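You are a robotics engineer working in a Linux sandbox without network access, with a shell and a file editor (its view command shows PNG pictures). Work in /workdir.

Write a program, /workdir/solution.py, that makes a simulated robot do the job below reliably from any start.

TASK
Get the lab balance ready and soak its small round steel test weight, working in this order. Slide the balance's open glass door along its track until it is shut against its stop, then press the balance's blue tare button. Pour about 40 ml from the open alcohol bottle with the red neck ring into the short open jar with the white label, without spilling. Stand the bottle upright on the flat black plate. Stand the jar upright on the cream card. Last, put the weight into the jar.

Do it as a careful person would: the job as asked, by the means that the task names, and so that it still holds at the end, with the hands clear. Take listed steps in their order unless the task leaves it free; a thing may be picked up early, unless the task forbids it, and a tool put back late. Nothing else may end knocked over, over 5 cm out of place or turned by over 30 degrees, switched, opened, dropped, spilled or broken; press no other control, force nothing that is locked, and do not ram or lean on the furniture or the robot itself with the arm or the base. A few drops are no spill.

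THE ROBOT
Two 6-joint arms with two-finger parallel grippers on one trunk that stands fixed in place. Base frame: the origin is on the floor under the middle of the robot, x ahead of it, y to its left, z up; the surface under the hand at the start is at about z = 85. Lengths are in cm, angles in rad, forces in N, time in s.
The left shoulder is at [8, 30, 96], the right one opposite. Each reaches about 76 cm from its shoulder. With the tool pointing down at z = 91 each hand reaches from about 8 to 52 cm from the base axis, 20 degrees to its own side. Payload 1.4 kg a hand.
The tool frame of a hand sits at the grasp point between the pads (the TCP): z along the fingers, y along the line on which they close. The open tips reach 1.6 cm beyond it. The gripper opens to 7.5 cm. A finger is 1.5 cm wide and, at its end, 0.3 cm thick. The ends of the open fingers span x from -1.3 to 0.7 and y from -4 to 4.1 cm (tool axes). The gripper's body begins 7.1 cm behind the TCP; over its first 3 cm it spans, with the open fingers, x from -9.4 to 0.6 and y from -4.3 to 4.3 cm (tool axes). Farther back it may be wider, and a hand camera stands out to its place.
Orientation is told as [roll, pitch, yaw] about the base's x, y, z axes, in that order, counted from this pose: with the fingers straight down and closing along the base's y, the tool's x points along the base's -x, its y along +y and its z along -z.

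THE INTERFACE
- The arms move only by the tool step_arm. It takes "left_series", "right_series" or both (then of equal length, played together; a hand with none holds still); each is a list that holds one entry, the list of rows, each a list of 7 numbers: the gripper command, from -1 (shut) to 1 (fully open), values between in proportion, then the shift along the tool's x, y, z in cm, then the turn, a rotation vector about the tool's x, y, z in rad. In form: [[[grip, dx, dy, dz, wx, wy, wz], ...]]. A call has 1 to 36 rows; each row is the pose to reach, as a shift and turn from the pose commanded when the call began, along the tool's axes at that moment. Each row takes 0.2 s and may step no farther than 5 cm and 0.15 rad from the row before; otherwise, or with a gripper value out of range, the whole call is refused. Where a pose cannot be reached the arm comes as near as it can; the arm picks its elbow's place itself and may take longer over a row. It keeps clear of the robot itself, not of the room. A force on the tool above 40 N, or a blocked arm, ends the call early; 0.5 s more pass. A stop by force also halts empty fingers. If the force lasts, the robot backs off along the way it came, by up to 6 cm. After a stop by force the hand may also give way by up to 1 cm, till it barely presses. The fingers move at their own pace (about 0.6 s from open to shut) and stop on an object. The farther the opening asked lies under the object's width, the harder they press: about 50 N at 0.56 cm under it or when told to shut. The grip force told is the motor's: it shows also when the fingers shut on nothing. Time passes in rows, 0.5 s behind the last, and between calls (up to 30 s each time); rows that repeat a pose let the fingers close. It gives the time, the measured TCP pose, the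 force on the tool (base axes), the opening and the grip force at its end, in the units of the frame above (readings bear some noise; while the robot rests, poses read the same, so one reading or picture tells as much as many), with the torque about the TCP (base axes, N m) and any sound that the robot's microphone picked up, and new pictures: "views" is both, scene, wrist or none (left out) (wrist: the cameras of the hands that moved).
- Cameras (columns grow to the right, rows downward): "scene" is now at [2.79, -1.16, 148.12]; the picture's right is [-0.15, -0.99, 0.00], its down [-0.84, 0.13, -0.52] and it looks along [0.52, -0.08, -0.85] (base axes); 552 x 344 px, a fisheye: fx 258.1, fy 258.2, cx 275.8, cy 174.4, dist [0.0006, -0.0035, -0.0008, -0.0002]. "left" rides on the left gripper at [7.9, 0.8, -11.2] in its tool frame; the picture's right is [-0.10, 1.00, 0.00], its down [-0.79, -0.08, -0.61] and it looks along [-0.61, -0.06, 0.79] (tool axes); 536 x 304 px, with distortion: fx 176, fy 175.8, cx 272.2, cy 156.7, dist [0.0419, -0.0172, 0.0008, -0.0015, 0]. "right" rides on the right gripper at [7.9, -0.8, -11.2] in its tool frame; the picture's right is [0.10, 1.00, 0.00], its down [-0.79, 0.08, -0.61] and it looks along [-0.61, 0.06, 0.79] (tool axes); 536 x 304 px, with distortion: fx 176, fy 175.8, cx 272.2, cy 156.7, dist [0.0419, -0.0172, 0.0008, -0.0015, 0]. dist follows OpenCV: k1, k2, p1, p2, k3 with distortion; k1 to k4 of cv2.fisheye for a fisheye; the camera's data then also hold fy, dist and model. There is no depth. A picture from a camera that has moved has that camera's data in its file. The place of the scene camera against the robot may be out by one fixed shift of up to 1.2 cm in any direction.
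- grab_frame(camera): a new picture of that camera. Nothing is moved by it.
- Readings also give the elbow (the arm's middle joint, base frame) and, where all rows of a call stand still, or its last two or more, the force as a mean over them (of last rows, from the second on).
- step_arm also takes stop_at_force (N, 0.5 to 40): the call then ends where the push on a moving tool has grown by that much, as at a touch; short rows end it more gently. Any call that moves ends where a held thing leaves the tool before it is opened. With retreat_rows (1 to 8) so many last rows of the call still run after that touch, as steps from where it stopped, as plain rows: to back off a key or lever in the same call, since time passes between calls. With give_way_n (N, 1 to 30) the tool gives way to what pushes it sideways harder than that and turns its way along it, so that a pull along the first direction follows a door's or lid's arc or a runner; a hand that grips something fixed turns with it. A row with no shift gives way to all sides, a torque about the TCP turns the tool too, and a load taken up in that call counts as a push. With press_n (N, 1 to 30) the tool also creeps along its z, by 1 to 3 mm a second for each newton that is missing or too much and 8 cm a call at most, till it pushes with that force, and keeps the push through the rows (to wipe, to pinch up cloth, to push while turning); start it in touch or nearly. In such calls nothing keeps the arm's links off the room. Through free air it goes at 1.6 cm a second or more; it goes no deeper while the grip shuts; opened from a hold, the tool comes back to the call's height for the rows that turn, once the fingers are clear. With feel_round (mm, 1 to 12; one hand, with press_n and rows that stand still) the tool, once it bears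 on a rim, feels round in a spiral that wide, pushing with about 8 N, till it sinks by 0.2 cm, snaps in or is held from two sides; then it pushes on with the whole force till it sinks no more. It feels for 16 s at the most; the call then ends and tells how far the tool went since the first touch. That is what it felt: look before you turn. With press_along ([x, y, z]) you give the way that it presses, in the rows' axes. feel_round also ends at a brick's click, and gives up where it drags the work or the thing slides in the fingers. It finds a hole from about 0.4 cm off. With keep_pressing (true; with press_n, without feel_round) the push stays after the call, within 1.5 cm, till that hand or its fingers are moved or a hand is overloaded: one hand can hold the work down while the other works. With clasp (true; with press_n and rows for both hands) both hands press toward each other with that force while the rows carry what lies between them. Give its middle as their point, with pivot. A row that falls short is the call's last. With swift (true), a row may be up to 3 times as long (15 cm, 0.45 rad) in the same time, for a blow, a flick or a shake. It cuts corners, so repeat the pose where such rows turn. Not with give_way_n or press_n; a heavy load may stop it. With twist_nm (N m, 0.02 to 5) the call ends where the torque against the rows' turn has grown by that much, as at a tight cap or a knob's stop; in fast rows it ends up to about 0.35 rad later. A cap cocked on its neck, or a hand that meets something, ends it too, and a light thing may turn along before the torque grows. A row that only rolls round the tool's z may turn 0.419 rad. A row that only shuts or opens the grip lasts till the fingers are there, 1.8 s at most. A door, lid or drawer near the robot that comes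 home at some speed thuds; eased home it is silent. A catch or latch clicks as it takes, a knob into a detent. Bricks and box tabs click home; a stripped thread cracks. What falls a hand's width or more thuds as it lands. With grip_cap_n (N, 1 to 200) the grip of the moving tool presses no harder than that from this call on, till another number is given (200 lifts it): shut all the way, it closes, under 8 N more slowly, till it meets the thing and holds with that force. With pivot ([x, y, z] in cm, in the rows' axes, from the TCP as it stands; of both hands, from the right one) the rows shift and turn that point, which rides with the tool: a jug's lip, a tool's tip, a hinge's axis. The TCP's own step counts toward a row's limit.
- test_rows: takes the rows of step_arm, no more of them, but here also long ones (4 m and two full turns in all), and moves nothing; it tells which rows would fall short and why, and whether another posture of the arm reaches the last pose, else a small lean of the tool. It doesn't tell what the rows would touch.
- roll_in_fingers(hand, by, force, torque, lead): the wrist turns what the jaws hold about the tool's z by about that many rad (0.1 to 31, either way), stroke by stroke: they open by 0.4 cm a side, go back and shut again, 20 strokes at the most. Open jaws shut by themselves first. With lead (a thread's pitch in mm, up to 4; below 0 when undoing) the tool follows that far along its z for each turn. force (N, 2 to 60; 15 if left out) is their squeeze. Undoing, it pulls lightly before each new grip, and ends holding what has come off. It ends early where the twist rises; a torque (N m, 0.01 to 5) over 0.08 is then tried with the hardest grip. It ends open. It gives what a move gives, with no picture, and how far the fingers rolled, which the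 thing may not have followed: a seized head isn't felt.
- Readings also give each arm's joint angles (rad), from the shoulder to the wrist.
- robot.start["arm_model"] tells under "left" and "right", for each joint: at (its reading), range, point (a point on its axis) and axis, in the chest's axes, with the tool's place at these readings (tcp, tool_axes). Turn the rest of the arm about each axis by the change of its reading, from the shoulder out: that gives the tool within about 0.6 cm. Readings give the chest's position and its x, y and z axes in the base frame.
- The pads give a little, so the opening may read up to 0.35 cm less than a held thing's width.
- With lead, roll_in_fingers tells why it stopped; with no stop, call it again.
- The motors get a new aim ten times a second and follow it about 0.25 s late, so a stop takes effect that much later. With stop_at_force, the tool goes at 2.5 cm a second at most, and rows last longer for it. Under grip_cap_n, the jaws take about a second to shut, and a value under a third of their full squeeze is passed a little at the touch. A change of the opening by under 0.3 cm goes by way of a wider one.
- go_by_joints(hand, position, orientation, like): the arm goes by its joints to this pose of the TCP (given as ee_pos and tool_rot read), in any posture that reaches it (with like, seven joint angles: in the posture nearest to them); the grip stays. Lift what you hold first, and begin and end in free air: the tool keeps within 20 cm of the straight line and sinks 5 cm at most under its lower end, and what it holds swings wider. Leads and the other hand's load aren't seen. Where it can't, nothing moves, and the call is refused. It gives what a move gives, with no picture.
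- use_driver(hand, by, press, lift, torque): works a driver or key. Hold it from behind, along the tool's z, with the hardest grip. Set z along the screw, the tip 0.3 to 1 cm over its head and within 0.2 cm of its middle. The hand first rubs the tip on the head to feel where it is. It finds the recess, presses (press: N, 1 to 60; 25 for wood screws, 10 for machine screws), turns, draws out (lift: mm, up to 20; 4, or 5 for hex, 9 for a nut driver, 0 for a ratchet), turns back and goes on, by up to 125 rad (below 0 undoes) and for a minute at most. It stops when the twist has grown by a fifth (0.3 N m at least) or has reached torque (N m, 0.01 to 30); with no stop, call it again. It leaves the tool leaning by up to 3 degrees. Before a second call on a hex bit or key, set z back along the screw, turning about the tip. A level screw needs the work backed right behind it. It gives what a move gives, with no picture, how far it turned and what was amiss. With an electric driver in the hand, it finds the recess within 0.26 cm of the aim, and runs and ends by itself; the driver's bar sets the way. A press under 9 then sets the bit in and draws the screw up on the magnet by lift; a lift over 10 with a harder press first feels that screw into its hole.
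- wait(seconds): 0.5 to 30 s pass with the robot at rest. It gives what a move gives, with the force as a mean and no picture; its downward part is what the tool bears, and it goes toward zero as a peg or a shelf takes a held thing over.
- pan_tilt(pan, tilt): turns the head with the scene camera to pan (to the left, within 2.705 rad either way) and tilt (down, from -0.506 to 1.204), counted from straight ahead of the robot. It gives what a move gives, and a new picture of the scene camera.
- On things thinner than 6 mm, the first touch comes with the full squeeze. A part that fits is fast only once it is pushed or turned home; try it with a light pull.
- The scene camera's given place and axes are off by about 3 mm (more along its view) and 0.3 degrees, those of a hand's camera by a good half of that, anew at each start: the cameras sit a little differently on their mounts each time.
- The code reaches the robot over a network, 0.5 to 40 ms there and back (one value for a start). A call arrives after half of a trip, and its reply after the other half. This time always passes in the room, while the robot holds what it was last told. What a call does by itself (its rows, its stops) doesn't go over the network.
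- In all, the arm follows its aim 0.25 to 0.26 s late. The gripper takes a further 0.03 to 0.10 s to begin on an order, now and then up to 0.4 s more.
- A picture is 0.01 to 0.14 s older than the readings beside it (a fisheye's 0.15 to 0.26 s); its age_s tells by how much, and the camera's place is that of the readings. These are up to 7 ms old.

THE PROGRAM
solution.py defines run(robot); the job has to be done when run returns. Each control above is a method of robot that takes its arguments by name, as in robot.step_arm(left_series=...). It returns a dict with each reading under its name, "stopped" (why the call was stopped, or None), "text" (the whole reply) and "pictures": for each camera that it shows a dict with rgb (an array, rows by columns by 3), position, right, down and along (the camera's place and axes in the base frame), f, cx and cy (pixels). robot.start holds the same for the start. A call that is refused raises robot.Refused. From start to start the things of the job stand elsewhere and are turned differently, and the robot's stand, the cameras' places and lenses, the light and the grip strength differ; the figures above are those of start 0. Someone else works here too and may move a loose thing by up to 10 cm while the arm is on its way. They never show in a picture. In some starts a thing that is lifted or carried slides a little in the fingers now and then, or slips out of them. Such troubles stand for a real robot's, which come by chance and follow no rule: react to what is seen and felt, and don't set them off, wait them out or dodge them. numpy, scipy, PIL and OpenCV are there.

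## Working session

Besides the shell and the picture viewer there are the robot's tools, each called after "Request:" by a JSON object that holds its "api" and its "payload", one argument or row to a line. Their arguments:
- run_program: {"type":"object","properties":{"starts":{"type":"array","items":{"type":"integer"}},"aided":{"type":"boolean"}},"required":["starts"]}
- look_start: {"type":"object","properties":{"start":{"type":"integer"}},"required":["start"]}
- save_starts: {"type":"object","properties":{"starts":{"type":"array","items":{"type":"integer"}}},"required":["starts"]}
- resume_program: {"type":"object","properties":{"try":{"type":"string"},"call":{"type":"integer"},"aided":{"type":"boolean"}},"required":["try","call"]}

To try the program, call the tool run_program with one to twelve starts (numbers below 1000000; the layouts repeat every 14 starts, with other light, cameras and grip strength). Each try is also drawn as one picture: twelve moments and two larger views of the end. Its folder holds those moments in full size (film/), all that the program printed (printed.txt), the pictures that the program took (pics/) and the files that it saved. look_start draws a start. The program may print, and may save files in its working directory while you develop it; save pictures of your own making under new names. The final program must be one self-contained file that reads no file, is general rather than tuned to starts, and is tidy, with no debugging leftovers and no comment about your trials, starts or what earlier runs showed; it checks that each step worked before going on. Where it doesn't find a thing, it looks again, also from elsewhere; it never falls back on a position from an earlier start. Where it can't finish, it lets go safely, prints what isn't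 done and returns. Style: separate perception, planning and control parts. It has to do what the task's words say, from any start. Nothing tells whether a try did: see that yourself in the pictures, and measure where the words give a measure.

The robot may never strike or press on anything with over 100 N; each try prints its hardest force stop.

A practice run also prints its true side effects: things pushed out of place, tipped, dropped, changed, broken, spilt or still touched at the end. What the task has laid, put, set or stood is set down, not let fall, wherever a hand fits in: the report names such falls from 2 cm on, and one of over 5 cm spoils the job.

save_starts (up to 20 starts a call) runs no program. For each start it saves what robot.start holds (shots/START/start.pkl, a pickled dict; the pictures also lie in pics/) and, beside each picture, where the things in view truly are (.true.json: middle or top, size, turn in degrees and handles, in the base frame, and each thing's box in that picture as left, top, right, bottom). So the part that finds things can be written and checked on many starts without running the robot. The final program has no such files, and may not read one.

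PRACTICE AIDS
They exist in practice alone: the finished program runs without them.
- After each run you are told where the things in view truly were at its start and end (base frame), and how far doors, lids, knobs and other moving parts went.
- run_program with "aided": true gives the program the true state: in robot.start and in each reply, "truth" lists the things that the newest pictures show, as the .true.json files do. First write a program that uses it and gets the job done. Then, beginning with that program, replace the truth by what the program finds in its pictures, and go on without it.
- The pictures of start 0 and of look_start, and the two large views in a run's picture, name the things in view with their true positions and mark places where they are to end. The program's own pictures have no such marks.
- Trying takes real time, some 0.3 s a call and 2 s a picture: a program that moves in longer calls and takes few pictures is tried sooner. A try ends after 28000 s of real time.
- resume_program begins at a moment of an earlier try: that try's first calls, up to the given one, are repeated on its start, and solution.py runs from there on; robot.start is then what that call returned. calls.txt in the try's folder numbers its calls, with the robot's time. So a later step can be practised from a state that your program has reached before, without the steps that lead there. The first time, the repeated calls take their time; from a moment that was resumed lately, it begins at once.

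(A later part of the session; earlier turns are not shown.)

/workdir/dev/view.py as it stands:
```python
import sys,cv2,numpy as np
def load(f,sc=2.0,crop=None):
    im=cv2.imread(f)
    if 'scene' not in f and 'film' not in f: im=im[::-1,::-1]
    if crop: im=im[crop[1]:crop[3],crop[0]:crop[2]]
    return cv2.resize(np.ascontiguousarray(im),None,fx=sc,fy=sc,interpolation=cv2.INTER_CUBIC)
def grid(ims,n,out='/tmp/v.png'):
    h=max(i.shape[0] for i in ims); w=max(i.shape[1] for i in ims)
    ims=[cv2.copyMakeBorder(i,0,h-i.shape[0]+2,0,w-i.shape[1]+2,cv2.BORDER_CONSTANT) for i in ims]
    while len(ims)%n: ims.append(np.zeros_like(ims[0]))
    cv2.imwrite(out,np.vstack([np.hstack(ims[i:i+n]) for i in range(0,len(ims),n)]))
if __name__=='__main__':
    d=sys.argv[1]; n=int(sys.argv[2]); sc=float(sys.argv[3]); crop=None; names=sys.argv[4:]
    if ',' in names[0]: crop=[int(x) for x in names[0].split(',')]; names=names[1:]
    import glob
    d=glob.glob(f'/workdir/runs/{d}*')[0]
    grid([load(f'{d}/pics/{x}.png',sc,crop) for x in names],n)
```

```bash
cd /workdir; cat src/1f_scene.py; cat dev/h2.py dev/g1.py dev/lib.py
```

```text
def spreads(turn, shift):
    return np.r_[np.full(3, turn * DEG), np.full(3, shift)]


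def adjusted(belief, frame, name):
    """A frame moved by a small unknown turn and shift along its own axes."""
    change, (p, R) = belief[name], frame.pose
    return Frame(joined(frame.pose, Pose(change[3:], rot(change[:3]))),
                 frame.effects + [(name, np.vstack([turns(p, R.T), slides(R.T)]))])


class TrueArm:
    """Where an arm truly is: its readings, with what the belief holds of their errors."""

    OFFSETS = np.array([0.4, 0.35, 0.15, 2.3, 1.9, 2.4]) * DEG
    SAG = np.array([0, 0.95, 1.4, 1.5, 8.5, 0]) * 1e-2 * DEG
    HAND_MIDDLE = np.array([-3.0, 0.0, -12.0])
    DRIFT = spreads(0.12, 0.12)

    def __init__(self, belief, side, kinematics, reading):
        self.belief, self.side, self.kinematics = belief, side, kinematics
        self.reading, self.opening = reading, OPEN
        belief.reset((side, "base"), 0, spreads(0.55, 1.0))
        belief.reset((side, "offsets"), 0, self.OFFSETS)
        belief.reset((side, "drift"), 0, self.DRIFT)
        belief.reset((side, "mount"), 0, spreads(0.17, 0.17))
        # The readings are calibrated to give the tool's place, though not its turn, in the first posture.
        tool = self.tool()
        gains = belief.motions(tool.effects, tool.pose.p)[3:]
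        belief.learn(gains, np.eye(3) / 0.5 ** 2, (reading.p - tool.pose.p) / 0.5 ** 2, 0)

    def note(self, reading, opening):
        """Take in new readings; the farther the arm has moved, the less is known of their error."""
        keep = np.exp(-norm(self.kinematics.joints(reading) - self.kinematics.joints(self.reading)) / 0.3)
        self.belief.loosen((self.side, "drift"), self.DRIFT * np.sqrt(1 - keep ** 2), keep)
        self.reading, self.opening = reading, opening

    def tool(self, reading=None):
        """The frame of the tool when the readings give this pose."""
        reading, kinematics = reading or self.reading, self.kinematics
        joints = kinematics.joints(reading)
        plain, points, axes = kinematics.forward(joints)
        sag = self.SAG * (np.cross(axes, carried(plain, self.HAND_MIDDLE) - points) @ -UP)
        bent, points, axes = kinematics.forward(joints + sag + self.belief[self.side, "offsets"])
        base = adjusted(self.belief, Frame(Pose(kinematics.base, np.eye(3)), []), (self.side, "base"))
        pose = joined(base.pose, shifted(joined(bent, relative(plain, reading)), -kinematics.base))
        frame = Frame(pose, base.effects + [((self.side, "offsets"), turns(points, axes))])
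        return adjusted(self.belief, frame, (self.side, "drift"))

    def reading_for(self, pose):
        """What the readings give when the tool truly has this pose."""
        reading = pose
        for _ in range(3):
            reading = joined(reading, relative(self.tool(reading).pose, pose))
        return reading

    def camera(self, view):
        tool = self.tool()
        frame = Frame(joined(tool.pose, relative(self.reading, view.pose)), tool.effects)
        return adjusted(self.belief, frame, (self.side, "mount"))

    def bodies(self):
        pose = self.tool().pose
        return [(hand_body(self.opening), pose), (forearm_body(self.kinematics.posture(pose)[1]), STANDING)]


STANDING = Pose(np.zeros(3), np.eye(3))
LYING = Pose(np.array([-1.5, 0.0, SHAPES["weight"].radius]), rot([0, np.pi / 2, 0]))
Held = namedtuple("Held", "side name pose")


class Look:
    """One picture, from the camera named source; seen tells of each thing whether it was in its place."""

    def __init__(self, source, picture):
        self.source, self.view = source, View(picture)
        self.edges, self.seen = Edges(self.view), {}


class Scene:
    """Estimates from the pictures where the things, the hands and the cameras truly are."""

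    def __init__(self, kinematics, readings):
        self.belief = Belief()
        self.belief.reset("head", 0, spreads(0.35, 0.6))
        self.arms = {side: TrueArm(self.belief, side, kinematics[side], readings[side]) for side in SIDES}
        self.rests = {}
        self.held = self.bench = self.clutter = None

    def camera(self, look):
        if look.source in SIDES:
            return self.arms[look.source].camera(look.view)
        return adjusted(self.belief, Frame(look.view.pose, []), "head")

    def thing(self, name):
        if self.held and name == self.held.name:
            tool = adjusted(self.belief, self.arms[self.held.side].tool(), "held")
            return Frame(joined(tool.pose, self.held.pose), tool.effects)
        owner = "balance" if name in ("button", "knob") else name
        x, y, yaw = self.belief[owner]
        pose = Pose(np.array([x, y, BENCH]), rot(UP * yaw))
        effects = [(owner, np.vstack([slides(np.eye(3)[:2]), turns(pose.p, UP[None])]))]
        if name == "knob":
            pose = shifted(pose, -self.belief["gap"] * pose.R[:, 0])
            effects.append(("gap", slides(-pose.R.T[:1])))
        return Frame(joined(pose, self.rests[owner]), effects)

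    def expect(self, name, place, spread, rest=STANDING):
        """Believe a thing to be at place (x, y, yaw), resting on the bench in this way."""
        self.belief.reset(name, place, (spread, spread, 5 * DEG))
        self.rests[name] = rest

    def take(self, side, name):
        """The thing is now between the pads, which have centred it."""
        tool, thing = self.arms[side].tool().pose, relative(self.arms[side].tool().pose, self.thing(name).pose)
        square = swing(thing.R[:, 2], unit(thing.R[:, 2] * (1, 0, 1)))
        self.held = Held(side, name, Pose(square @ thing.p * (1, 0, 1), square @ thing.R))
        self.belief.reset("held", 0, (0.4 * DEG, 0.6 * DEG, 0.4 * DEG, 0.25, 0.05, 0.25))

    def release(self, spread, rest=STANDING):
        """The held thing is now on the bench, about below where it was held."""
        name, pose = self.held.name, self.thing(self.held.name).pose
        self.held = None
        self.expect(name, (*pose.p[:2], 0), spread, rest)

    def _solids(self, but):
        """The arms and the things that can hide another."""
        names = {"balance", "bottle", "jar", "weight"} & set(self.rests) - {but}
        return ([(BODIES[name], self.thing(name).pose) for name in names]
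                + [body for arm in self.arms.values() for body in arm.bodies()])

    def _orient(self, look):
        """Learn the camera's turn from upright lines and from those along the bench and the balance."""
        camera, ends = self.camera(look), look.edges.segments()
        far = camera.pose.p + 150 * look.view.sights(ends.mean(1)) @ camera.pose.R.T
        others = [(BODIES[name], self.thing(name).pose) for name in FLATS if name in self.rests]
        for body, pose in self._solids("balance") + others:
            free = ~body.covers(within(pose, camera.pose.p), within(pose, far), 0.5)
            ends, far = ends[free], far[free]
        if len(ends) >= 8:
            gains = np.vstack([self.belief.gains(camera.effects)[:3], self.belief.gains([("room", [[1.0]])]),
                               self.belief.gains([("balance", UP[:, None])])])
            doubt = np.eye(5) * (0.15 * DEG) ** 2
            directions = [self.belief["room"][0], self.belief["balance"][2]]
            evidence = fit_directions(ends, directions, self.belief.about(gains) + doubt, look.view, camera.pose)
            self.belief.learn(gains, *evidence, doubt)

    def _match(self, look, name, loose=0):
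        """Fit a thing near its believed place, loosened by these spreads; also gives a way to learn from it."""
        camera = self.camera(look)
        if name == "fingers":
            arm = self.arms[look.source]
            thing, body = arm.tool(), fingertips_body(arm.opening)
        else:
            thing, body = self.thing(name), BODIES[name]
        solids = self._solids("balance" if name in ("button", "knob") else name)

        def hidden(points):
            if name == "fingers":
                return within(thing.pose, points)[:, 2] < -1.3
            return np.any([solid.covers(within(pose, camera.pose.p), within(pose, points), 0.15)
                           for solid, pose in solids], 0)

        fit = OutlineFit(look.edges, camera.pose, body, thing.pose, hidden)
        gains = self.belief.motions(thing.effects, fit.middle) - self.belief.motions(camera.effects, fit.middle)
        doubt = np.diag(spreads(0.1 + body.error / body.size / DEG, body.error + 0.3 / fit.scale) ** 2)
        match = fit.match(self.belief.about(gains) + doubt + np.diag(np.zeros(6) + np.square(loose)))
        return match, lambda: self.belief.learn(gains, match.information, match.pull, doubt)

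    def _sight(self, look, name):
        """Whether a thing is in its place (None if too little of it would show), learning from it if so."""
        match, learn = self._match(look, name)
        seen = match.quality > LEAST_QUALITY[name]
        if seen and match.shown > 0.25:
            learn()
            return True
        return False if match.shown > 0.55 else None

    def _sight_held(self, look):
        """Like _sight, for the held thing, which may have slid in the fingers."""
        name, tool = self.held.name, self.arms[self.held.side].tool().pose
        before = self.thing(name).pose
        firm, learn = self._match(look, name)
        loose = self._match(look, name, spreads(4, 0.6))[0]
        if loose.quality > max(firm.quality + 0.03, LEAST_QUALITY[name]):
            middle = BODIES[name].middle
            if (norm(carried(loose.pose, middle) - carried(before, middle)) > 0.25
                    or norm(loose.pose.R[:, 2] - before.R[:, 2]) > 0.25 / BODIES[name].size):
                self.held = self.held._replace(pose=relative(tool, loose.pose))
                self.belief.reset("held", 0, spreads(2, 0.3))
                firm, learn = self._match(look, name)
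        if firm.quality > LEAST_QUALITY[name]:
            learn()
        return firm.quality > LEAST_QUALITY[name]

    def observe(self, look):
        """Learn from all that a picture shows of the things that are known."""
        holds = self.held and self.held.side == look.source
        if look.source in SIDES and not holds and self.arms[look.source].opening > 2.5:
            self._sight(look, "fingers")
        if holds:
            look.seen[self.held.name] = self._sight_held(look)
        self._orient(look)
        eye, balance = self.camera(look).pose.p, self.thing("balance").pose
        names = [name for name in self.rests if not (self.held and name == self.held.name)]
        names.sort(key=lambda name: norm(self.thing(name).pose.p - eye) + 99 * (name == "beaker"))
        if unit(within(balance, eye) - Balance.BUTTON) @ Balance.PANEL_NORMAL > 0.35:
            names.append("button")
        if within(balance, eye)[1] > Balance.KNOB_SHUT[1]:
            names.append("knob")
        for name in names:
            if name in self.rests:
                self.belief.loosen(name, (0.02, 0.02, 0.03 * DEG))
            look.seen[name] = self._sight(look, name)

    def _materials(self, look, but):
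        """The picture's colour classes, with the known things and all beside the bench counted as clear."""
        camera, view = self.camera(look).pose, look.view
        classes, known = colour_classes(view, camera), np.zeros(view.rgb.shape[:2], np.uint8)
        flats = [(BODIES[name], self.thing(name).pose) for name in FLATS if name in self.rests and name != but]
        for body, pose in self._solids(but) + flats:
            for part in body.parts:
                seen = within(camera, carried(pose, part.corners))
                if (seen[:, 2] > 1).any():
                    pixels = view.pixels(seen[seen[:, 2] > 1]).clip(-999, 999)
                    cv2.fillConvexPoly(known, cv2.convexHull(np.int32(pixels.round())), 1)
        known = cv2.dilate(known, np.ones((3, 3), np.uint8))
        rays = view.sights(np.moveaxis(np.indices(view.size), 0, -1)).swapaxes(0, 1) @ camera.R.T
        spots = camera.p + rays * ((BENCH - camera.p[2]) / np.minimum(rays[..., 2:], -0.01))
        beside = np.zeros_like(known) if self.bench is None else ~self.bench.holds(spots)
        classes["clear"] = np.maximum(classes["mat"], np.float32(known | beside) * 0.8)
        classes["steel"] *= 1 - np.float32(known | beside) * 0.7
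        return classes

    def find(self, look, name, around=None, radius=14.0):
        """Search a picture for a thing, round a point or all over the bench; True if it is there."""
        camera, template = self.camera(look).pose, TEMPLATES[name]
        feet = (bench_grid(np.array([35.0, 0, 0]), 80, template.step) if around is None
                else bench_grid(around, radius, template.step))
        feet = feet[self.bench.holds(feet, 2.5)]
        for other in set(self.rests) & {"balance", "bottle", "jar", "beaker"} - {name} if name in SHAPES else ():
            local = within(self.thing(other).pose, feet + 4 * UP)
            feet = feet[~np.any([part.holds(local, SHAPES[name].radius - 0.8) for part in BODIES[other].parts], 0)]
        candidates = likely_places(look.view, camera, self._materials(look, name), template, feet)
        belief, rests, options = self.belief.copy(), dict(self.rests), []
        postures = [(STANDING, 0)]
        if name == "weight" and look.source in SIDES:
            postures += [(LYING, yaw * DEG) for yaw in range(0, 360, 20)]
        for (place, score), (rest, yaw) in product(candidates, postures):
            if score > template.least - 0.2 * (look.source in SIDES):
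                self.expect(name, place + (0, 0, yaw), 0.4 * template.step + 0.3, rest)
                match = self._match(look, name)[0]
                if match.quality > LEAST_QUALITY[name] and match.shown > 0.4:
                    options.append((score + match.quality, place + (0, 0, yaw), rest))
        if not options:
            self.belief.restore(belief)
            self.rests = rests
            return False
        _, place, rest = max(options, key=lambda option: option[0])
        self.expect(name, place, 0.4 * template.step + 0.3, rest)
        learn = self._match(look, name)[1]
        self.belief.loosen(name, (4, 4, 10 * DEG))
        learn()
        look.seen[name] = True
        return True

    def survey(self, look):
        """Find in a picture of the head's camera what is not known yet."""
        camera = self.camera(look).pose
        corners = mat_corners(look.view, camera, colour_classes(look.view, camera))
        self.bench = Convex(corners if self.bench is None else np.vstack([corners, self.bench.corners]))
        for name in TEMPLATES:
            if name not in self.rests:
                self.find(look, name)
        if "room" not in self.belief and "balance" in self.rests:
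            self.belief.reset("room", main_direction(look.edges, camera), [1.5 * DEG])
            self.belief.reset("gap", Balance.TRACK * 0.7, [3.0])
        if "balance" in self.rests:
            self.observe(look)
            camera = self.camera(look).pose
            self.clutter = Clutter(look.view, camera, self._materials(look, None), self.bench)
from g1 import *
def newscene(L):
    s=L[0][1]; chest=np.array(s['chest position'])
    K={k:Kinematics(s['arm_model'][k],chest) for k in SIDES}
    return Scene(K,{k:pose_of(s,k) for k in SIDES})
def note(S,r):
    for k in SIDES: S.arms[k].note(pose_of(r,k),readings(r)[k+'_opening'])
if __name__=='__main__':
  ims=[]
  for run in RUNS[int(sys.argv[1])::2]:
    L=ll(run); b=truth_balance(L); S=newscene(L); T={}
    for i,t,k,p,r in pics(L,['start','survey0','survey']): T.update(truth_poses(r,b))
    t0=time.time()
    for j in (2,1) if run.endswith('13') else (2,):
        i,t,k,p,r=list(pics(L,['survey']))[j]; note(S,r); look=Look(k,p); S.survey(look)
    err=lambda:' '.join('%s %s'%(n[:3],('%.1f'%norm(S.thing(n).pose.p-T[n].p) if n in T else '?') if n in S.rests else 'MISS') for n in TEMPLATES)
    print(run[9:],err(),'gap %.1f yaw %.2f'%(S.belief['gap'][0],wrap(S.belief['balance'][2]-b.yaw)/DEG),[n for n,x in look.seen.items() if not x],'%.0fs'%(time.time()-t0))
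    im=big(look.view,1.2); cam=S.camera(look).pose
    for n in S.rests: overlay(im,look.view,cam,BODIES[n],S.thing(n).pose,1.2,(0,255,0))
    h=(S.clutter.distances==0).sum(2); 
    for c in np.argwhere(h>0):
        q=look.view.pixels(within(cam,np.r_[c,0]+Clutter.LOW))*1.2; cv2.circle(im,(int(q[0]),int(q[1])),1,(255-min(255,int(h[tuple(c)])*25),0,255),-1)
    ims.append(im[60:350])
    for i,t,k,p,r in pics(L,['knob6','knob3','button4','bottle near'],SIDES):
        note(S,r); look=Look(k,p); t0=time.time()
        if t=='button4': S.belief.reset('gap',0.2,[.4])
        S.observe(look)
    print('     ',err(),{n:x for n,x in look.seen.items() if x is not None},'%.1fs'%(time.time()-t0),S.belief[k,'offsets']/DEG)
  if sys.argv[1]=='0': grid(ims,3)
# camera pose from truth-placed things, each picture on its own -> /tmp/cams.pkl
from lib import *
from v2 import truth_balance
RUNS=['008_start0']+['009_start%d'%i for i in (1,2,3,4,5,6,7,8,9,11,12,13)]
def ll(run):
    import L as LL
    d=f'/workdir/runs/{run}'
    L=pickle.load(open(d+'/log.pkl','rb')); last=None
    for i,(t,r,a) in enumerate(L):
        if 'left_ee_pos' in r: last=r
        r['_readings']=last if last is not r else None
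        for p in (r.get('pictures') or {}).values():
            if p.get('rgb') is None: p['rgb']=cv2.imdecode(p['png'],1)
    return L
def truth_poses(r,b):
    out={}
    for th in r.get('truth',[]):
        for k,n in NAMES.items():
            if th['name']==n and th['tilt']==0 and abs(th['foot_top_z'][0]-85)<.35:
                out[k]=Pose(np.r_[th['centre'][:2],th['foot_top_z'][0]],rot(UP*th['yaw']*DEG))
        if th['name']=='lab balance side door': out['knob']=Pose(b.place([-th['now'],0,0]),b.axes)
    out['balance']=out['button']=Pose(b.origin,b.axes)
    return out
def overlay(im,view,cam,body,pose,sc,col,hidden=None):
    P,T=body.outline(within(pose,cam.p),int(np.clip(view.focal[0]/norm(carried(pose,body.middle)-cam.p)*body.size*(5+4*len(body.rings))/3,30,300))); P=carried(pose,P)
    if hidden: P=P[~hidden(P)]
    for q in ((view.pixels(within(cam,P))+.5)*sc-.5)*16:
        if abs(q).max()<1e5: cv2.circle(im,(int(q[0]),int(q[1])),int(10+2*sc),col,-1,cv2.LINE_AA,4)
def big(view,sc): return cv2.resize(view.rgb[...,::-1].copy(),None,fx=sc,fy=sc,interpolation=cv2.INTER_CUBIC)
def cut(im,view,px,sc,w,h):
    c=((px+.5)*sc).astype(int); im=cv2.copyMakeBorder(im,h,h,w,w,cv2.BORDER_CONSTANT)
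    c=np.clip(c,0,view.size*sc).astype(int)
    im=im[c[1]+h//2:c[1]+h//2+h,c[0]+w//2:c[0]+w//2+w]
    return np.ascontiguousarray(im if view.fisheye else im[::-1,::-1])
def one(p,k,r,b,name,pose):
    v=View(p); E=Edges(v); tool=pose_of(r,k); hand=hand_body(readings(r)[k+'_opening'])
    eye=within(tool,v.pose.p); ends=E.segments()
    far=within(tool,v.pose.p+30*v.sights(ends.mean(1))@v.pose.R.T)
    ends=ends[~hand.covers(eye,far,0.4)]
    C=np.diag(np.array([3,3,3,.01,.01])*DEG)**2
    I,pl=fit_directions(ends,[b.yaw,b.yaw-30*DEG],C,v,v.pose)
    C=np.linalg.inv(np.linalg.inv(C)+I); w=(C@pl)[:3]
    c=tool.p-8*tool.R[:,2]
    cam=Pose(c+rot(w)@(v.pose.p-c),rot(w)@v.pose.R); tool=joined(cam,relative(v.pose,tool))
    hidden=lambda P: hand.covers(eye,within(tool,P),0.25)
    cov=np.zeros((6,6)); cov[:3,:3]=C[:3,:3]+np.eye(3)*(.1*DEG)**2; cov[3:,3:]=np.eye(3)*.7**2
    m=OutlineFit(E,cam,BODIES[name],pose,hidden).match(cov)
    return v,cam,m,hidden
if __name__=='__main__':
    name=sys.argv[1]; tags=sys.argv[2].split(','); sc=float(sys.argv[3]); ims=[]
    for run in RUNS[:int(sys.argv[4])]:
        L=ll(run); b=truth_balance(L)
        for i,t,k,p,r in pics(L,tags,SIDES):
            T=truth_poses(r,b)
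            if name not in T: continue
            t0=time.time(); v,cam,m,hidden=one(p,k,r,b,name,T[name])
            print(run,i,t,'q %.2f shown %.2f'%(m.quality,m.shown),carried(m.pose,BODIES[name].middle)-carried(T[name],BODIES[name].middle),'%.2f'%(time.time()-t0))
            im=big(v,sc); overlay(im,v,cam,BODIES[name],m.pose,sc,(0,255,0),hidden)
            ims.append(cut(im,v,v.pixels(within(cam,carried(m.pose,BODIES[name].middle))),sc,320,420))
    grid(ims,6)
import os; os.environ['OMP_NUM_THREADS']=os.environ['OPENBLAS_NUM_THREADS']='1'
import sys,time,json,pickle,glob,os
_here=os.path.dirname(__file__)
_src=''
for f in sorted(os.listdir('/workdir/src')):
    if f.endswith('.py'): _src+=open('/workdir/src/'+f).read()
open('/tmp/sol%d'%os.getpid(),'w').write(_src); os.rename('/tmp/sol%d'%os.getpid(),'/tmp/sol.py')
sys.path.insert(0,'/tmp')
from sol import *
from L import loadlog,pics,img
from view import grid
NAMES={'bottle':'alcohol bottle','jar':'nozzle tip jar','beaker':'lab beaker','weight':'test weight','plate':'black shim plate','card':'lot card'}
def readings(r): return r['_readings'] or r
def pose_of(r,side):
    r=readings(r); return Pose(np.array(r[side+'_ee_pos'],float),Rotation.from_euler('xyz',r[side+'_tool_rot']).as_matrix()@FINGERS_DOWN)
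np.set_printoptions(precision=2,suppress=True,linewidth=200)
cv2.setNumThreads(1)
```

```bash
cd /workdir; cat src/2a_model.py src/2b_plan.py src/3_control.py
```

```text
# ======================================================================================
# Planning
# ======================================================================================

class Kinematics:
    """Closed-form kinematics of one arm: a turret, three parallel joints, and two in the wrist."""

    def __init__(self, model, chest):
        moving = [i for i, (low, high) in enumerate(model["range"]) if high > low]
        self.rest, self.limits, points, axes = (
            np.array(model[key], float)[moving] for key in ("at", "range", "point", "axis"))
        self.points, self.axes = points + chest, unit(axes)
        self.tool = Pose(np.array(model["tcp"]) + chest, rot(rotvec(np.array(model["tool_axes"]).T)))
        self.base = self.points[0]
        wrist = self.points[5] + self.axes[5] * ((self.points[4] - self.points[5]) @ self.axes[5])
        self.wrist = self.tool.R.T @ (wrist - self.tool.p)
        chain = np.vstack([self.points[1:4], wrist])
        plane = np.stack([(chain - self.base) @ np.cross(self.axes[1], UP), chain[:, 2]], -1)
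        self.shoulder, self.links = plane[0], norm(np.diff(plane, axis=0))
        fingers = self.tool.R[:, 2]
        self.signs = np.round([self.axes[0] @ UP, -1, -1, -1,
                               self.axes[4] @ np.cross(fingers, self.axes[1]), self.axes[5] @ fingers])
        self.zero = self.rest - self.signs * self._solve(self.tool)[0]

    def _solve(self, pose):
        wrist = pose.p + pose.R @ self.wrist
        out = unit(level(wrist - self.base))
        fingers = pose.R[..., 2]
        sideways = np.arcsin(np.clip((fingers * np.cross(UP, out)).sum(-1), -1, 1))
        hand = np.arctan2(fingers[..., 2], (fingers * out).sum(-1))
        upper, fore, last = self.links
        dr = norm(level(wrist - self.base)) - last * np.cos(hand) - self.shoulder[0]
        dz = wrist[..., 2] - last * np.sin(hand) - self.shoulder[1]
        bend = np.arccos(np.clip((dr ** 2 + dz ** 2 - upper ** 2 - fore ** 2) / (2 * upper * fore), -1, 1))
        rise = np.arctan2(dz, dr) + np.arctan2(fore * np.sin(bend), upper + fore * np.cos(bend))
        back = np.cos(hand)[..., None] * UP - np.sin(hand)[..., None] * out
        roll = np.arctan2((pose.R[..., 1] * back).sum(-1), -(pose.R[..., 0] * back).sum(-1))
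        angles = np.stack([np.arctan2(out[..., 1], out[..., 0]), rise, -bend,
                           hand - rise + bend, sideways, roll], -1)
        shoulder = level(self.base) + self.shoulder[0] * out + self.shoulder[1] * UP
        elbow = shoulder + upper * (np.cos(rise)[..., None] * out + np.sin(rise)[..., None] * UP)
        knuckle = shoulder + dr[..., None] * out + dz[..., None] * UP
        links = [elbow + s * (knuckle - elbow) for s in (0, 0.25, 0.5, 0.75, 1)]
        links += [(knuckle + wrist) / 2, wrist + 6 * back]
        return angles, np.stack(links, -2)

    def joints(self, pose):
        return self.zero + self.signs * self._solve(pose)[0]

    def posture(self, pose):
        """How far the joints stay from their ends, and the middles of balls that fill the links."""
        angles, links = self._solve(pose)
        q = self.zero + self.signs * angles
        slack = np.minimum(q - self.limits[:, 0], self.limits[:, 1] - q).min(-1)
        return np.minimum(slack, -angles[..., 2] - 0.15), links

    def forward(self, q):
        """The tool's pose at these joint angles, with a point on each joint's axis and that axis."""
        R, t, points, axes = np.eye(3), np.zeros(3), [], []
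        for point, axis, angle in zip(self.points, self.axes, q - self.rest):
            points.append(R @ point + t)
            axes.append(R @ axis)
            step = cv2.Rodrigues(axis * angle)[0]
            R, t = R @ step, R @ (point - step @ point) + t
        return Pose(R @ self.tool.p + t, R @ self.tool.R), np.array(points), np.array(axes)

    def heading_to(self, point):
        return bearing(point - self.base)


LINK_RADIUS = 3.7
# Sections of a finger along the tool's z: z, x of its back edge, thickness in front and at the back.
FINGER = [(1.6, -0.6, 0.2, 0.2), (0.6, -1.5, 0.4, 0.3), (-0.6, -2.6, 0.65, 0.5), (-2.0, -3.9, 1.15, 0.8),
          (-3.2, -5.0, 1.65, 1.0), (-4.5, -7.0, 2.2, 1.3), (-5.6, -9.7, 2.5, 1.5), (-7.0, -9.7, 2.5, 1.5)]
FINGER_FRONT = 0.65
PALM = [(x, y, z, 0.0) for x in (-9.9, -6.3, -2.7, 0.9) for y in (-4.3, 0, 4.3) for z in (-6.5, -8.5)]
MOTORS = [(-4.4, 0, -11, 3), (-4.4, 0, -15, 3), (-4.4, 0, -19, 3), (-8, 0, -10, 1.8)]
CAMERA_STALK = [(1, 0, -12.2, 0.6), (3.2, 0, -12.2, 0.7), (5.4, 0, -12, 0.9), (8.7, 0, -11.7, 2.0)]


def finger_balls(opening, sides=(-1, 1)):
    balls = []
    for (z, back, front_thickness, back_thickness), side in product(FINGER, sides):
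        for s in (0, 0.5, 1):
            x = FINGER_FRONT + s * (back - FINGER_FRONT)
            thickness = front_thickness + s * (back_thickness - front_thickness)
            balls.append((x, side * (opening / 2 + thickness), z, 0.0))
        balls.append((back, side * opening / 2, z, 0.0))
    return np.array(balls)


def hand_balls(opening):
    """Balls (x, y, z, radius) in the tool's frame that stand for the hand."""
    return np.vstack([finger_balls(opening), PALM, MOTORS, CAMERA_STALK])


class Hold(namedtuple("Hold", "name foot axis")):
    """A thing in the fingers: the middle of its foot and its axis, in the tool's frame."""

    @classmethod
    def of(cls, name, foot, pose):
        return cls(name, pose.R.T @ (foot - pose.p), pose.R.T @ UP)

    def balls(self):
        shape = SHAPES[self.name]
        frame = swing(UP, self.axis)
        rings = [circle(shape.radius_at(z), z, 10) for z in np.linspace(0.01, shape.height, 6)]
        points = self.foot + np.vstack(rings) @ frame.T
        return np.c_[points, np.zeros(len(points))]

    def upright(self, heading):
        """Tool axes that hold the thing upright with the fingers toward this heading."""
        R = swing(self.axis, UP)
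        return rot(UP * (heading - bearing(np.cross(R[:, 1], UP)))) @ R

    def standing(self, foot, heading):
        R = self.upright(heading)
        return Pose(foot - R @ self.foot, R)


def box_distance(points, low, high):
    d = np.maximum(np.array(low) - points, points - np.array(high))
    return norm(np.maximum(d, 0)) + np.minimum(d.max(-1), 0)


class World:
    """What is known of the bench: the balance, where the things stand, and the rest as clutter."""

    def __init__(self):
        self.balance = None
        self.places = {}
        self.clutter = None

    def distance(self, points, skip=()):
        """From each point to the nearest obstacle above the bench."""
        best = np.full(points.shape[:-1], 50.0)
        if self.balance is not None and "balance" not in skip:
            q = self.balance.local(points)
            panel = (q - Balance.BUTTON) @ Balance.PANEL_NORMAL + 0.25
            parts = [box_distance(q, (-16.5, -10.5, 0), (6, 10.5, 8)),
                     np.maximum(box_distance(q, (5, -10.5, 0), (16.5, 10.5, 8)), panel),
                     box_distance(q, (-16.5, -10.2, 0), (6.1, 10.2, 31)),
                     box_distance(q, (-11.2 - self.balance.gap, 9.6, 8), (0, 10.2, 30))]
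            if "knob" not in skip:
                parts.append(norm(points - self.balance.knob()) - 1.2)
            best = np.minimum(best, np.min(parts, 0))
        for name, foot in self.places.items():
            if name in SHAPES and name not in skip:
                shape = SHAPES[name]
                height = points[..., 2] - foot[2]
                out = norm(level(points - foot)) - shape.radius_at(height)
                over = height - shape.height
                best = np.minimum(best, np.where((out > 0) & (over > 0), np.hypot(out, over),
                                                 np.maximum(out, over)))
        if self.clutter is not None:
            best = np.minimum(best, self.clutter.distance(points))
        return best


OPEN = 7.5
Grasp = namedtuple("Grasp", "score side name opening near pose")
Placing = namedtuple("Placing", "score above pose away")
Reach = namedtuple("Reach", "score side R")
# How each thing is taken: the opening, the leans to try with what each costs, and the approach's length.
GRIPS = {
    "bottle": (OPEN, {68: 0.0, 62: 0.3, 74: 0.5}, 7.0),
    "jar": (OPEN, {58: 0.0, 48: 0.1, 66: 0.3, 38: 0.5, 72: 0.8}, 7.0),
    "weight": (5.0, {30: 0.0, 22: 0.2, 38: 0.1, 44: 0.3, 50: 0.6, 56: 1.2}, 4.5),
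}
WEIGHT_PINCH = np.array([0.15, 0.0, 1.2])
DOOR_OPENING = 2.6
KNOB_IN_HAND = np.array([-0.3, 0.0, 0.65])
FINGERTIP = np.array([0.0, 0.0, 1.6])


def grasp_pose(name, foot, heading, lean):
    R = aim(heading, lean)
    if name == "weight":
        return Pose(foot + UP * WEIGHT_HEAD - R @ WEIGHT_PINCH, R)
    if name == "bottle":
        height = max(6.8, 3.6 - (R @ CAMERA_STALK[-1][:3])[2])
    else:
        height = max(4.6, 3.6 - (R @ CAMERA_STALK[-1][:3])[2])
    return Pose(foot + UP * height + 0.2 * compass(heading), R)


def backed_off(name, pose, by):
    """The pose from which the fingers slide round a thing, or to which they leave it."""
    fingers = pose.R[:, 2]
    return shifted(pose, -by * (fingers if name == "weight" else unit(level(fingers)) - 0.1 * UP))


class Pour(namedtuple("Pour", "score hold R way lift")):
    """Tipping the held bottle along the horizontal direction way, from the upright tool axes R."""

    def pose(self, jar, tilt):
        lip = self.hold.foot + SHAPES["bottle"].height * self.hold.axis + LIP_RADIUS * self.R.T @ self.way
        degrees = np.asarray(tilt) / DEG
        back = np.interp(degrees, (0, 30, 55, 70), (8.0, 5.0, 1.8, 0.5))
        above = np.interp(degrees, (0, 30, 55, 70, 80), (6.0, 6.0, 2.6, 0.7, 0)) + np.interp(
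            degrees, (0, 55), (0, self.lift))
        place = jar + UP * (SHAPES["jar"].height + above[..., None]) - self.way * back[..., None]
        R = rot(np.asarray(tilt)[..., None] * np.cross(UP, self.way)) @ self.R
        return Pose(place - R @ lip, R)


def best_of(options):
    options = [option for option in options if option is not None]
    return max(options, key=lambda option: option.score) if options else None


class Planner:
    """Chooses hands, poses and paths that are in reach and clear of what the world holds."""

    def __init__(self, world, kinematics):
        self.world, self.kinematics = world, kinematics

    def room(self, side, path, opening, hold=None, skip=(), floor=0.0):
        """The room at each pose of a path, in cm; a joint near its end counts as little room."""
        balls = hand_balls(opening)
        own = len(balls)
        if hold is not None:
            balls, skip = np.vstack([balls, hold.balls()]), skip + (hold.name,)
        points = path.p[:, None] + np.einsum("nij,kj->nki", path.R, balls[:, :3])
        slack, links = self.kinematics[side].posture(path)
        over_bench = points[..., 2] - balls[:, 3] - BENCH + 1.0
        over_bench[:, own:] += floor
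        return np.min([(self.world.distance(points, skip) - balls[:, 3]).min(1), over_bench.min(1),
                       self.world.distance(links, skip).min(1) - LINK_RADIUS, (slack - 0.03) * 25], 0)

    def headings(self, side, point, span, step):
        """Headings round the straight one from the shoulder, each with its offset in degrees."""
        straight = self.kinematics[side].heading_to(point)
        return [(straight + offset * DEG, abs(offset)) for offset in range(-span, span + 1, step)]

    def parked(self, side):
        heading = 60 * DEG * (1 if side == "left" else -1)
        base = self.kinematics[side].base
        return Pose(level(base) + 24 * compass(heading) + UP * (BENCH + 16), aim(heading, 28 * DEG))

    def sweep(self, side, a, b):
        """A path from a to b that swings about the shoulder."""
        base = level(self.kinematics[side].base)
        first, turn = bearing(a.p - base), wrap(bearing(b.p - base) - bearing(a.p - base))
        back = rot(-UP * turn)
        straight = through(a, Pose(base + back @ (b.p - base), back @ b.R))
        arc = abs(turn) * max(norm(level(a.p - base)), norm(level(b.p - base)), 20)
        s = np.linspace(0, 1, max(len(straight.p), int(arc / 1.5) + 2))
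        radius = np.interp(s, (0, 1), [norm(level(x.p - base)) for x in (a, b)])
        points = np.stack([base[0] + radius * np.cos(first + s * turn), base[1] + radius * np.sin(first + s * turn),
                           a.p[2] + s * (b.p[2] - a.p[2])], -1)
        twist = rotvec(back @ b.R @ a.R.T)
        return Pose(points, rot(s[:, None] * turn * UP) @ rot(s[:, None] * twist) @ a.R)

    def _detour(self, side, pose, height, reach, style):
        base = level(self.kinematics[side].base)
        out = level(pose.p - base)
        far = base + unit(out) * min(norm(out), reach) + UP * max(pose.p[2], height)
        R = aim(bearing(out), 55 * DEG) if style == "straighten" else pose.R
        corner = level(far) + UP * pose.p[2] if style == "back" else level(pose.p) + UP * far[2]
        return [pose] + ([Pose(corner, pose.R)] if style in ("back", "up") else []) + [Pose(far, R)]

    def route(self, side, start, goal, opening, hold=None, skip=()):
        """The cheapest path with room to spare. A held thing stays upright, and low where it can."""
        if hold is None:
            heights, styles = BENCH + np.array([0, 12, 17, 22]), ("slant", "up", "back", "straighten")
        else:
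            heights, styles = BENCH - (start.R @ hold.foot)[2] + np.array([0, 2.2, 6, 12, 16]), ("up", "back")
        options = []
        for height, reach, first, last in product(heights, (99, 58, 50, 42, 34, 26), styles, styles):
            out = self._detour(side, start, height, reach, first)
            back = self._detour(side, goal, height, reach, last)[::-1]
            corners = np.array([pose.p for pose in out + back])
            cost = norm(np.diff(corners, axis=0)).sum() + 6 * ((first == "straighten") + (last == "straighten"))
            options.append((round(cost + (3 * height if hold else 0), 2), out, back))
        best, tried = (-np.inf, None), set()
        for cost, out, back in sorted(options, key=lambda option: option[0]):
            key = tuple(np.round([pose.p for pose in out + back], 1).ravel()) + (cost,)
            if key in tried:
                continue
            tried.add(key)
            parts = [through(*out), self.sweep(side, out[-1], back[0]), through(*back)]
            path = Pose(np.concatenate([x.p for x in parts]), np.concatenate([x.R for x in parts]))
            room = self.room(side, path, opening, hold, skip)
            gone = np.r_[0, np.cumsum(norm(np.diff(path.p, axis=0)))]
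            wanted = np.minimum(2.5, np.minimum(room[0] + 0.2 * gone, room[-1] + 0.2 * (gone[-1] - gone)) - 0.3)
            spare = (room - wanted).min()
            if spare >= 0:
                return path
            if spare > best[0] and room.min() > min(0.6, room[0] - 0.2, room[-1] - 0.2):
                best = (spare, path)
        if best[1] is None:
            raise Failed(f"no free way for the {side} hand")
        return best[1]

    def door(self):
        """The hand and tool axes with which to slide the door by its knob."""
        balance = self.world.balance
        inward, options = bearing(-balance.axes[:, 1]), []
        for side, offset, lean in product(SIDES, range(-35, 36, 5), (70, 78, 86, 94)):
            R = aim(inward + offset * DEG, lean * DEG)
            first, last = (Pose(balance.knob(gap) - R @ KNOB_IN_HAND, R) for gap in (balance.gap, -1.5))
            out = 6 * balance.axes[:, 1]
            path = through(shifted(first, out), first, last, shifted(last, out), spacing=3)
            room = self.room(side, shifted(path, 0.25 * out), DOOR_OPENING, skip=("knob",)).min()
            reach = (self.kinematics[side].posture(shifted(path, -0.1 * out))[0].min() - 0.03) * 25
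            if min(room, reach) > 0.5:
                options.append(Reach(min(room, 1.5) + min(reach / 2, 3) - abs(offset) / 12 - abs(lean - 78) / 40,
                                     side, R))
        return best_of(options)

    def button(self):
        """The hand and tool axes with which to press the tare button with shut fingertips."""
        balance = self.world.balance
        spot, normal = balance.place(Balance.BUTTON), balance.axes @ Balance.PANEL_NORMAL
        options = []
        for side in SIDES:
            for (heading, offset), lean, roll in product(self.headings(side, spot, 45, 15), range(20, 71, 5),
                                                         (0, -40, 40, -80, 80)):
                R = aim(heading, lean * DEG, roll * DEG)
                touch = Pose(spot - R @ FINGERTIP, R)
                path = through(shifted(touch, 4 * normal), touch, spacing=4)
                slack = self.kinematics[side].posture(shifted(path, -1.5 * normal))[0].min()
                if slack > 0.12:
                    room = self.room(side, shifted(path, 2 * normal), 0.0).min()
                    around = self.room(side, path, 3.0, skip=("balance",)).min()
                    slant = np.arccos(-R[:, 2] @ normal) / DEG
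                    if min(room, around) > 0.7:
                        options.append(Reach(min(room, 1.6) + min(around, 3) + min(slack * 6, 2) - slant / 20
                                             - abs(roll) / 80 - offset / 90, side, R))
        return best_of(options)

    def grasp(self, side, name, lean):
        """The best way for this hand to take a thing with this lean (degrees)."""
        foot, (opening, _, length) = self.world.places[name], GRIPS[name]
        options = []
        for heading, offset in self.headings(side, foot, 48, 8):
            pose = grasp_pose(name, foot, heading, lean * DEG)
            near = backed_off(name, pose, length)
            path = through(near, pose, shifted(pose, 2.5 * UP), spacing=2.5)
            room = self.room(side, path, opening, skip=(name,)).min()
            if room > 0.3:
                options.append(Grasp(min(room, 2.5) - offset / 60, side, name, opening, near, pose))
        return best_of(options)

    def placing(self, side, hold, foot):
        """The best way for this hand to stand the held thing at foot and leave it."""
        opening, _, length = GRIPS[hold.name]
        options = []
        for heading, offset in self.headings(side, foot, 48, 8):
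            pose = hold.standing(foot, heading)
            above, away = shifted(pose, 2 * UP), backed_off(hold.name, pose, length)
            room = self.room(side, through(above, pose, away, spacing=2.5), opening, skip=(hold.name,)).min()
            room = min(room, self.room(side, through(above, pose), opening, hold, floor=9).min() + 0.5)
            if room > 0.3:
                options.append(Placing(min(room, 2.5) - offset / 60, above, pose, away))
        return best_of(options)

    def dipping(self, side, hold, jar):
        """The best way for this hand to lower the held weight through the mouth of a jar at jar."""
        options = []
        for heading, offset in self.headings(side, jar, 40, 8):
            above = hold.standing(jar + UP * (SHAPES["jar"].height + 1.6), heading)
            pose = shifted(above, -7 * UP)
            room = self.room(side, through(above, pose, spacing=3.5), 3.0, hold, skip=("jar",)).min()
            if room > 0.3:
                options.append(Placing(min(room, 2.5) - offset / 60, above, pose, above))
        return best_of(options)

    def pour(self, side, hold, jar):
        """The best way to tip the held bottle over a jar at jar, with the stream clear of the fingers."""
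        known, self.world.places["jar"] = self.world.places["jar"], jar
        tilts = np.array([0, 15, 30, 45, 55, 65, 72, 80, 90]) * DEG
        options = []
        for (heading, offset), turn, forward in product(self.headings(side, jar, 75, 15), (-1, 1), (25, 35, 45)):
            way = compass(heading + turn * (90 - forward) * DEG)
            for lift in (2.8, 3.3, 3.8):
                plan = Pour(0, hold, hold.upright(heading), way, lift)
                path = plan.pose(jar, tilts)
                slack = self.kinematics[side].posture(path)[0].min()
                if slack < 0.12:
                    break
                if self.room(side, path, 6.2, hold).min() > 0.8:
                    room = self.room(side, path, 6.2, hold, skip=("jar",)).min()
                    options.append(plan._replace(score=min(room, 2.5) + min(slack * 4, 1.2) - 1.2 - offset / 150
                                                 - (lift - 2.8) / 2 - max(0, 40 - forward) / 25))
                    break
        self.world.places["jar"] = known
        return best_of(options)

    def take(self, name, uses, sides=SIDES):
        """The best grasp of a thing after which each of uses(side, hold) still has a plan."""
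        options = []
        for side, (lean, cost) in product(sides, GRIPS[name][1].items()):
            grasp = self.grasp(side, name, lean)
            if grasp is not None:
                hold = Hold.of(name, self.world.places[name], grasp.pose)
                plans = [use(side, hold) for use in uses]
                if all(plans):
                    scores = [grasp.score] + [plan.score for plan in plans]
                    options.append(grasp._replace(score=min(scores) + np.mean(scores) - 2 * cost))
        return best_of(options)


# ======================================================================================
# Control
# ======================================================================================

class Link:
    """The robot's calls, with the newest readings kept."""

    def __init__(self, robot):
        self.robot, self.readings = robot, robot.start

    def call(self, tool, **arguments):
        try:
            reply = getattr(self.robot, tool)(**arguments)
        except self.robot.Refused as refusal:
            raise Failed(f"the robot refused {tool}: {refusal}")
        if "left_ee_pos" in reply:
            self.readings = reply
        return reply


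def paced(path, speed, spin):
    """Split a path into calls, each a list of poses 0.2 s apart that starts and ends gently."""
    turns = rotvec(path.R[1:] @ np.swapaxes(path.R[:-1], 1, 2))
    rows = np.maximum(norm(np.diff(path.p, axis=0)) / speed, norm(turns) / spin) / 0.2
    rows = np.r_[0, np.cumsum(rows + 1e-6)]
    ends = np.linspace(0, rows[-1], int(rows[-1] / 27) + 2)
    for low, high in zip(ends, ends[1:]):
        count = int(np.ceil(high - low)) + (2 if high - low > 1 else 0)
        pace = np.minimum(np.minimum(np.arange(count) + 1, count - np.arange(count)), 3)
        index = np.interp(low + (high - low) * np.cumsum(pace) / pace.sum(), rows, np.arange(len(rows)))
        whole = np.minimum(index.astype(int), len(turns) - 1)
        part = (index - whole)[:, None]
        yield Pose(path.p[whole] + part * (path.p[whole + 1] - path.p[whole]),
                   rot(part * turns[whole]) @ path.R[whole])


class Arm:
    """Moves one arm. Its joints are springs with friction, so the commands lead the wanted poses."""

    STIFFNESS = np.array([8000, 8000, 8000, 1000, 1000, 1000.0])
    PLAY = np.array([0.25, 0.7, 0.55, 0.55, 0.3, 0.25]) * DEG
    MOST_TRIM = np.array([0.5, 1.0, 1.0, 2.0, 1.0, 1.0]) * DEG

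    def __init__(self, link, side, kinematics):
        self.link, self.side, self.kinematics = link, side, kinematics
        self.command = self.pose
        self.grip = 1.0
        self.force = np.zeros(3)
        self.hold = None

    @property
    def pose(self):
        readings = self.link.readings
        R = Rotation.from_euler("xyz", readings[self.side + "_tool_rot"]).as_matrix() @ FINGERS_DOWN
        return Pose(np.array(readings[self.side + "_ee_pos"], float), R)

    @property
    def opening(self):
        return self.link.readings[self.side + "_opening"]

    def _lead(self, q, force):
        """By how much the joints' commands must lead for the tool to exert this force."""
        tool, points, axes = self.kinematics.forward(q)
        return np.cross(axes, tool.p - points) @ force / self.STIFFNESS

    def _send(self, poses):
        """Play commanded poses; False if the robot ended the call early."""
        steps = through(self.command, *poses, spacing=4.8, turn=0.145)
        for first in range(1, len(steps.p), 36):
            part, (p, R) = at(steps, slice(first, first + 36)), self.command
            rows = np.c_[np.full(len(part.p), self.grip), (part.p - p) @ R, rotvec(R.T @ part.R)]
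            reply = self.link.call("step_arm", **{self.side + "_series": [rows.tolist()]})
            if reply["stopped"] or "out of reach" in reply["text"]:
                self.command, self.force = self.pose, np.zeros(3)
                return False
            self.command = at(part, -1)
        return True

    def follow(self, path, speed=15.0, spin=0.6, force=None, fresh=False):
        """Move along a path, the tool's push changing to force on the way. fresh forgets the trim."""
        kinematics, done = self.kinematics, True
        for poses in paced(path, speed, spin):
            q = kinematics.joints(self.pose)
            trim = kinematics.joints(self.command) - q - self._lead(q, self.force)
            play = np.clip(trim, -self.PLAY, self.PLAY)
            trim = np.zeros(6) if fresh else np.clip(trim - play, -self.MOST_TRIM, self.MOST_TRIM)
            forces = np.linspace(self.force, self.force if force is None else force, len(poses.p) + 1)[1:]
            commands = []
            for p, R, goal, push in zip(poses.p, poses.R, kinematics.joints(poses), forces):
                play, q = np.clip(play + 6 * (goal - q), -self.PLAY, self.PLAY), goal
                led = np.clip(q + play + trim + self._lead(q, push), *(kinematics.limits.T + [[0.02], [-0.02]]))
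                plain, ahead = kinematics.forward(q)[0], kinematics.forward(led)[0]
                commands.append(Pose(p + ahead.p - plain.p, ahead.R @ plain.R.T @ R))
            self.force = forces[-1]
            done = self._send(commands)
            if not done:
                break
        return done

    def move(self, *poses, **how):
        return self.follow(through(self.pose, *poses), **how)

    def settle(self, goal, within=0.15, tries=4):
        """Correct until the readings are at goal; gives the distance that is left."""
        for _ in range(tries):
            if norm(self.pose.p - goal.p) < within and norm(rotvec(self.pose.R @ goal.R.T)) < within * 4 * DEG:
                break
            self.move(goal, speed=5.0, spin=0.3)
        return norm(self.pose.p - goal.p)

    def relax(self, force=(0, 0, 0)):
        """Stay where the hand is and exert only this force."""
        self.follow(through(self.pose, self.pose), force=np.array(force, float), fresh=True)

    def set_opening(self, width):
        self.grip = float(np.clip(2 * width / OPEN - 1, -1, 1))
        self._send([self.command] * 4)
```

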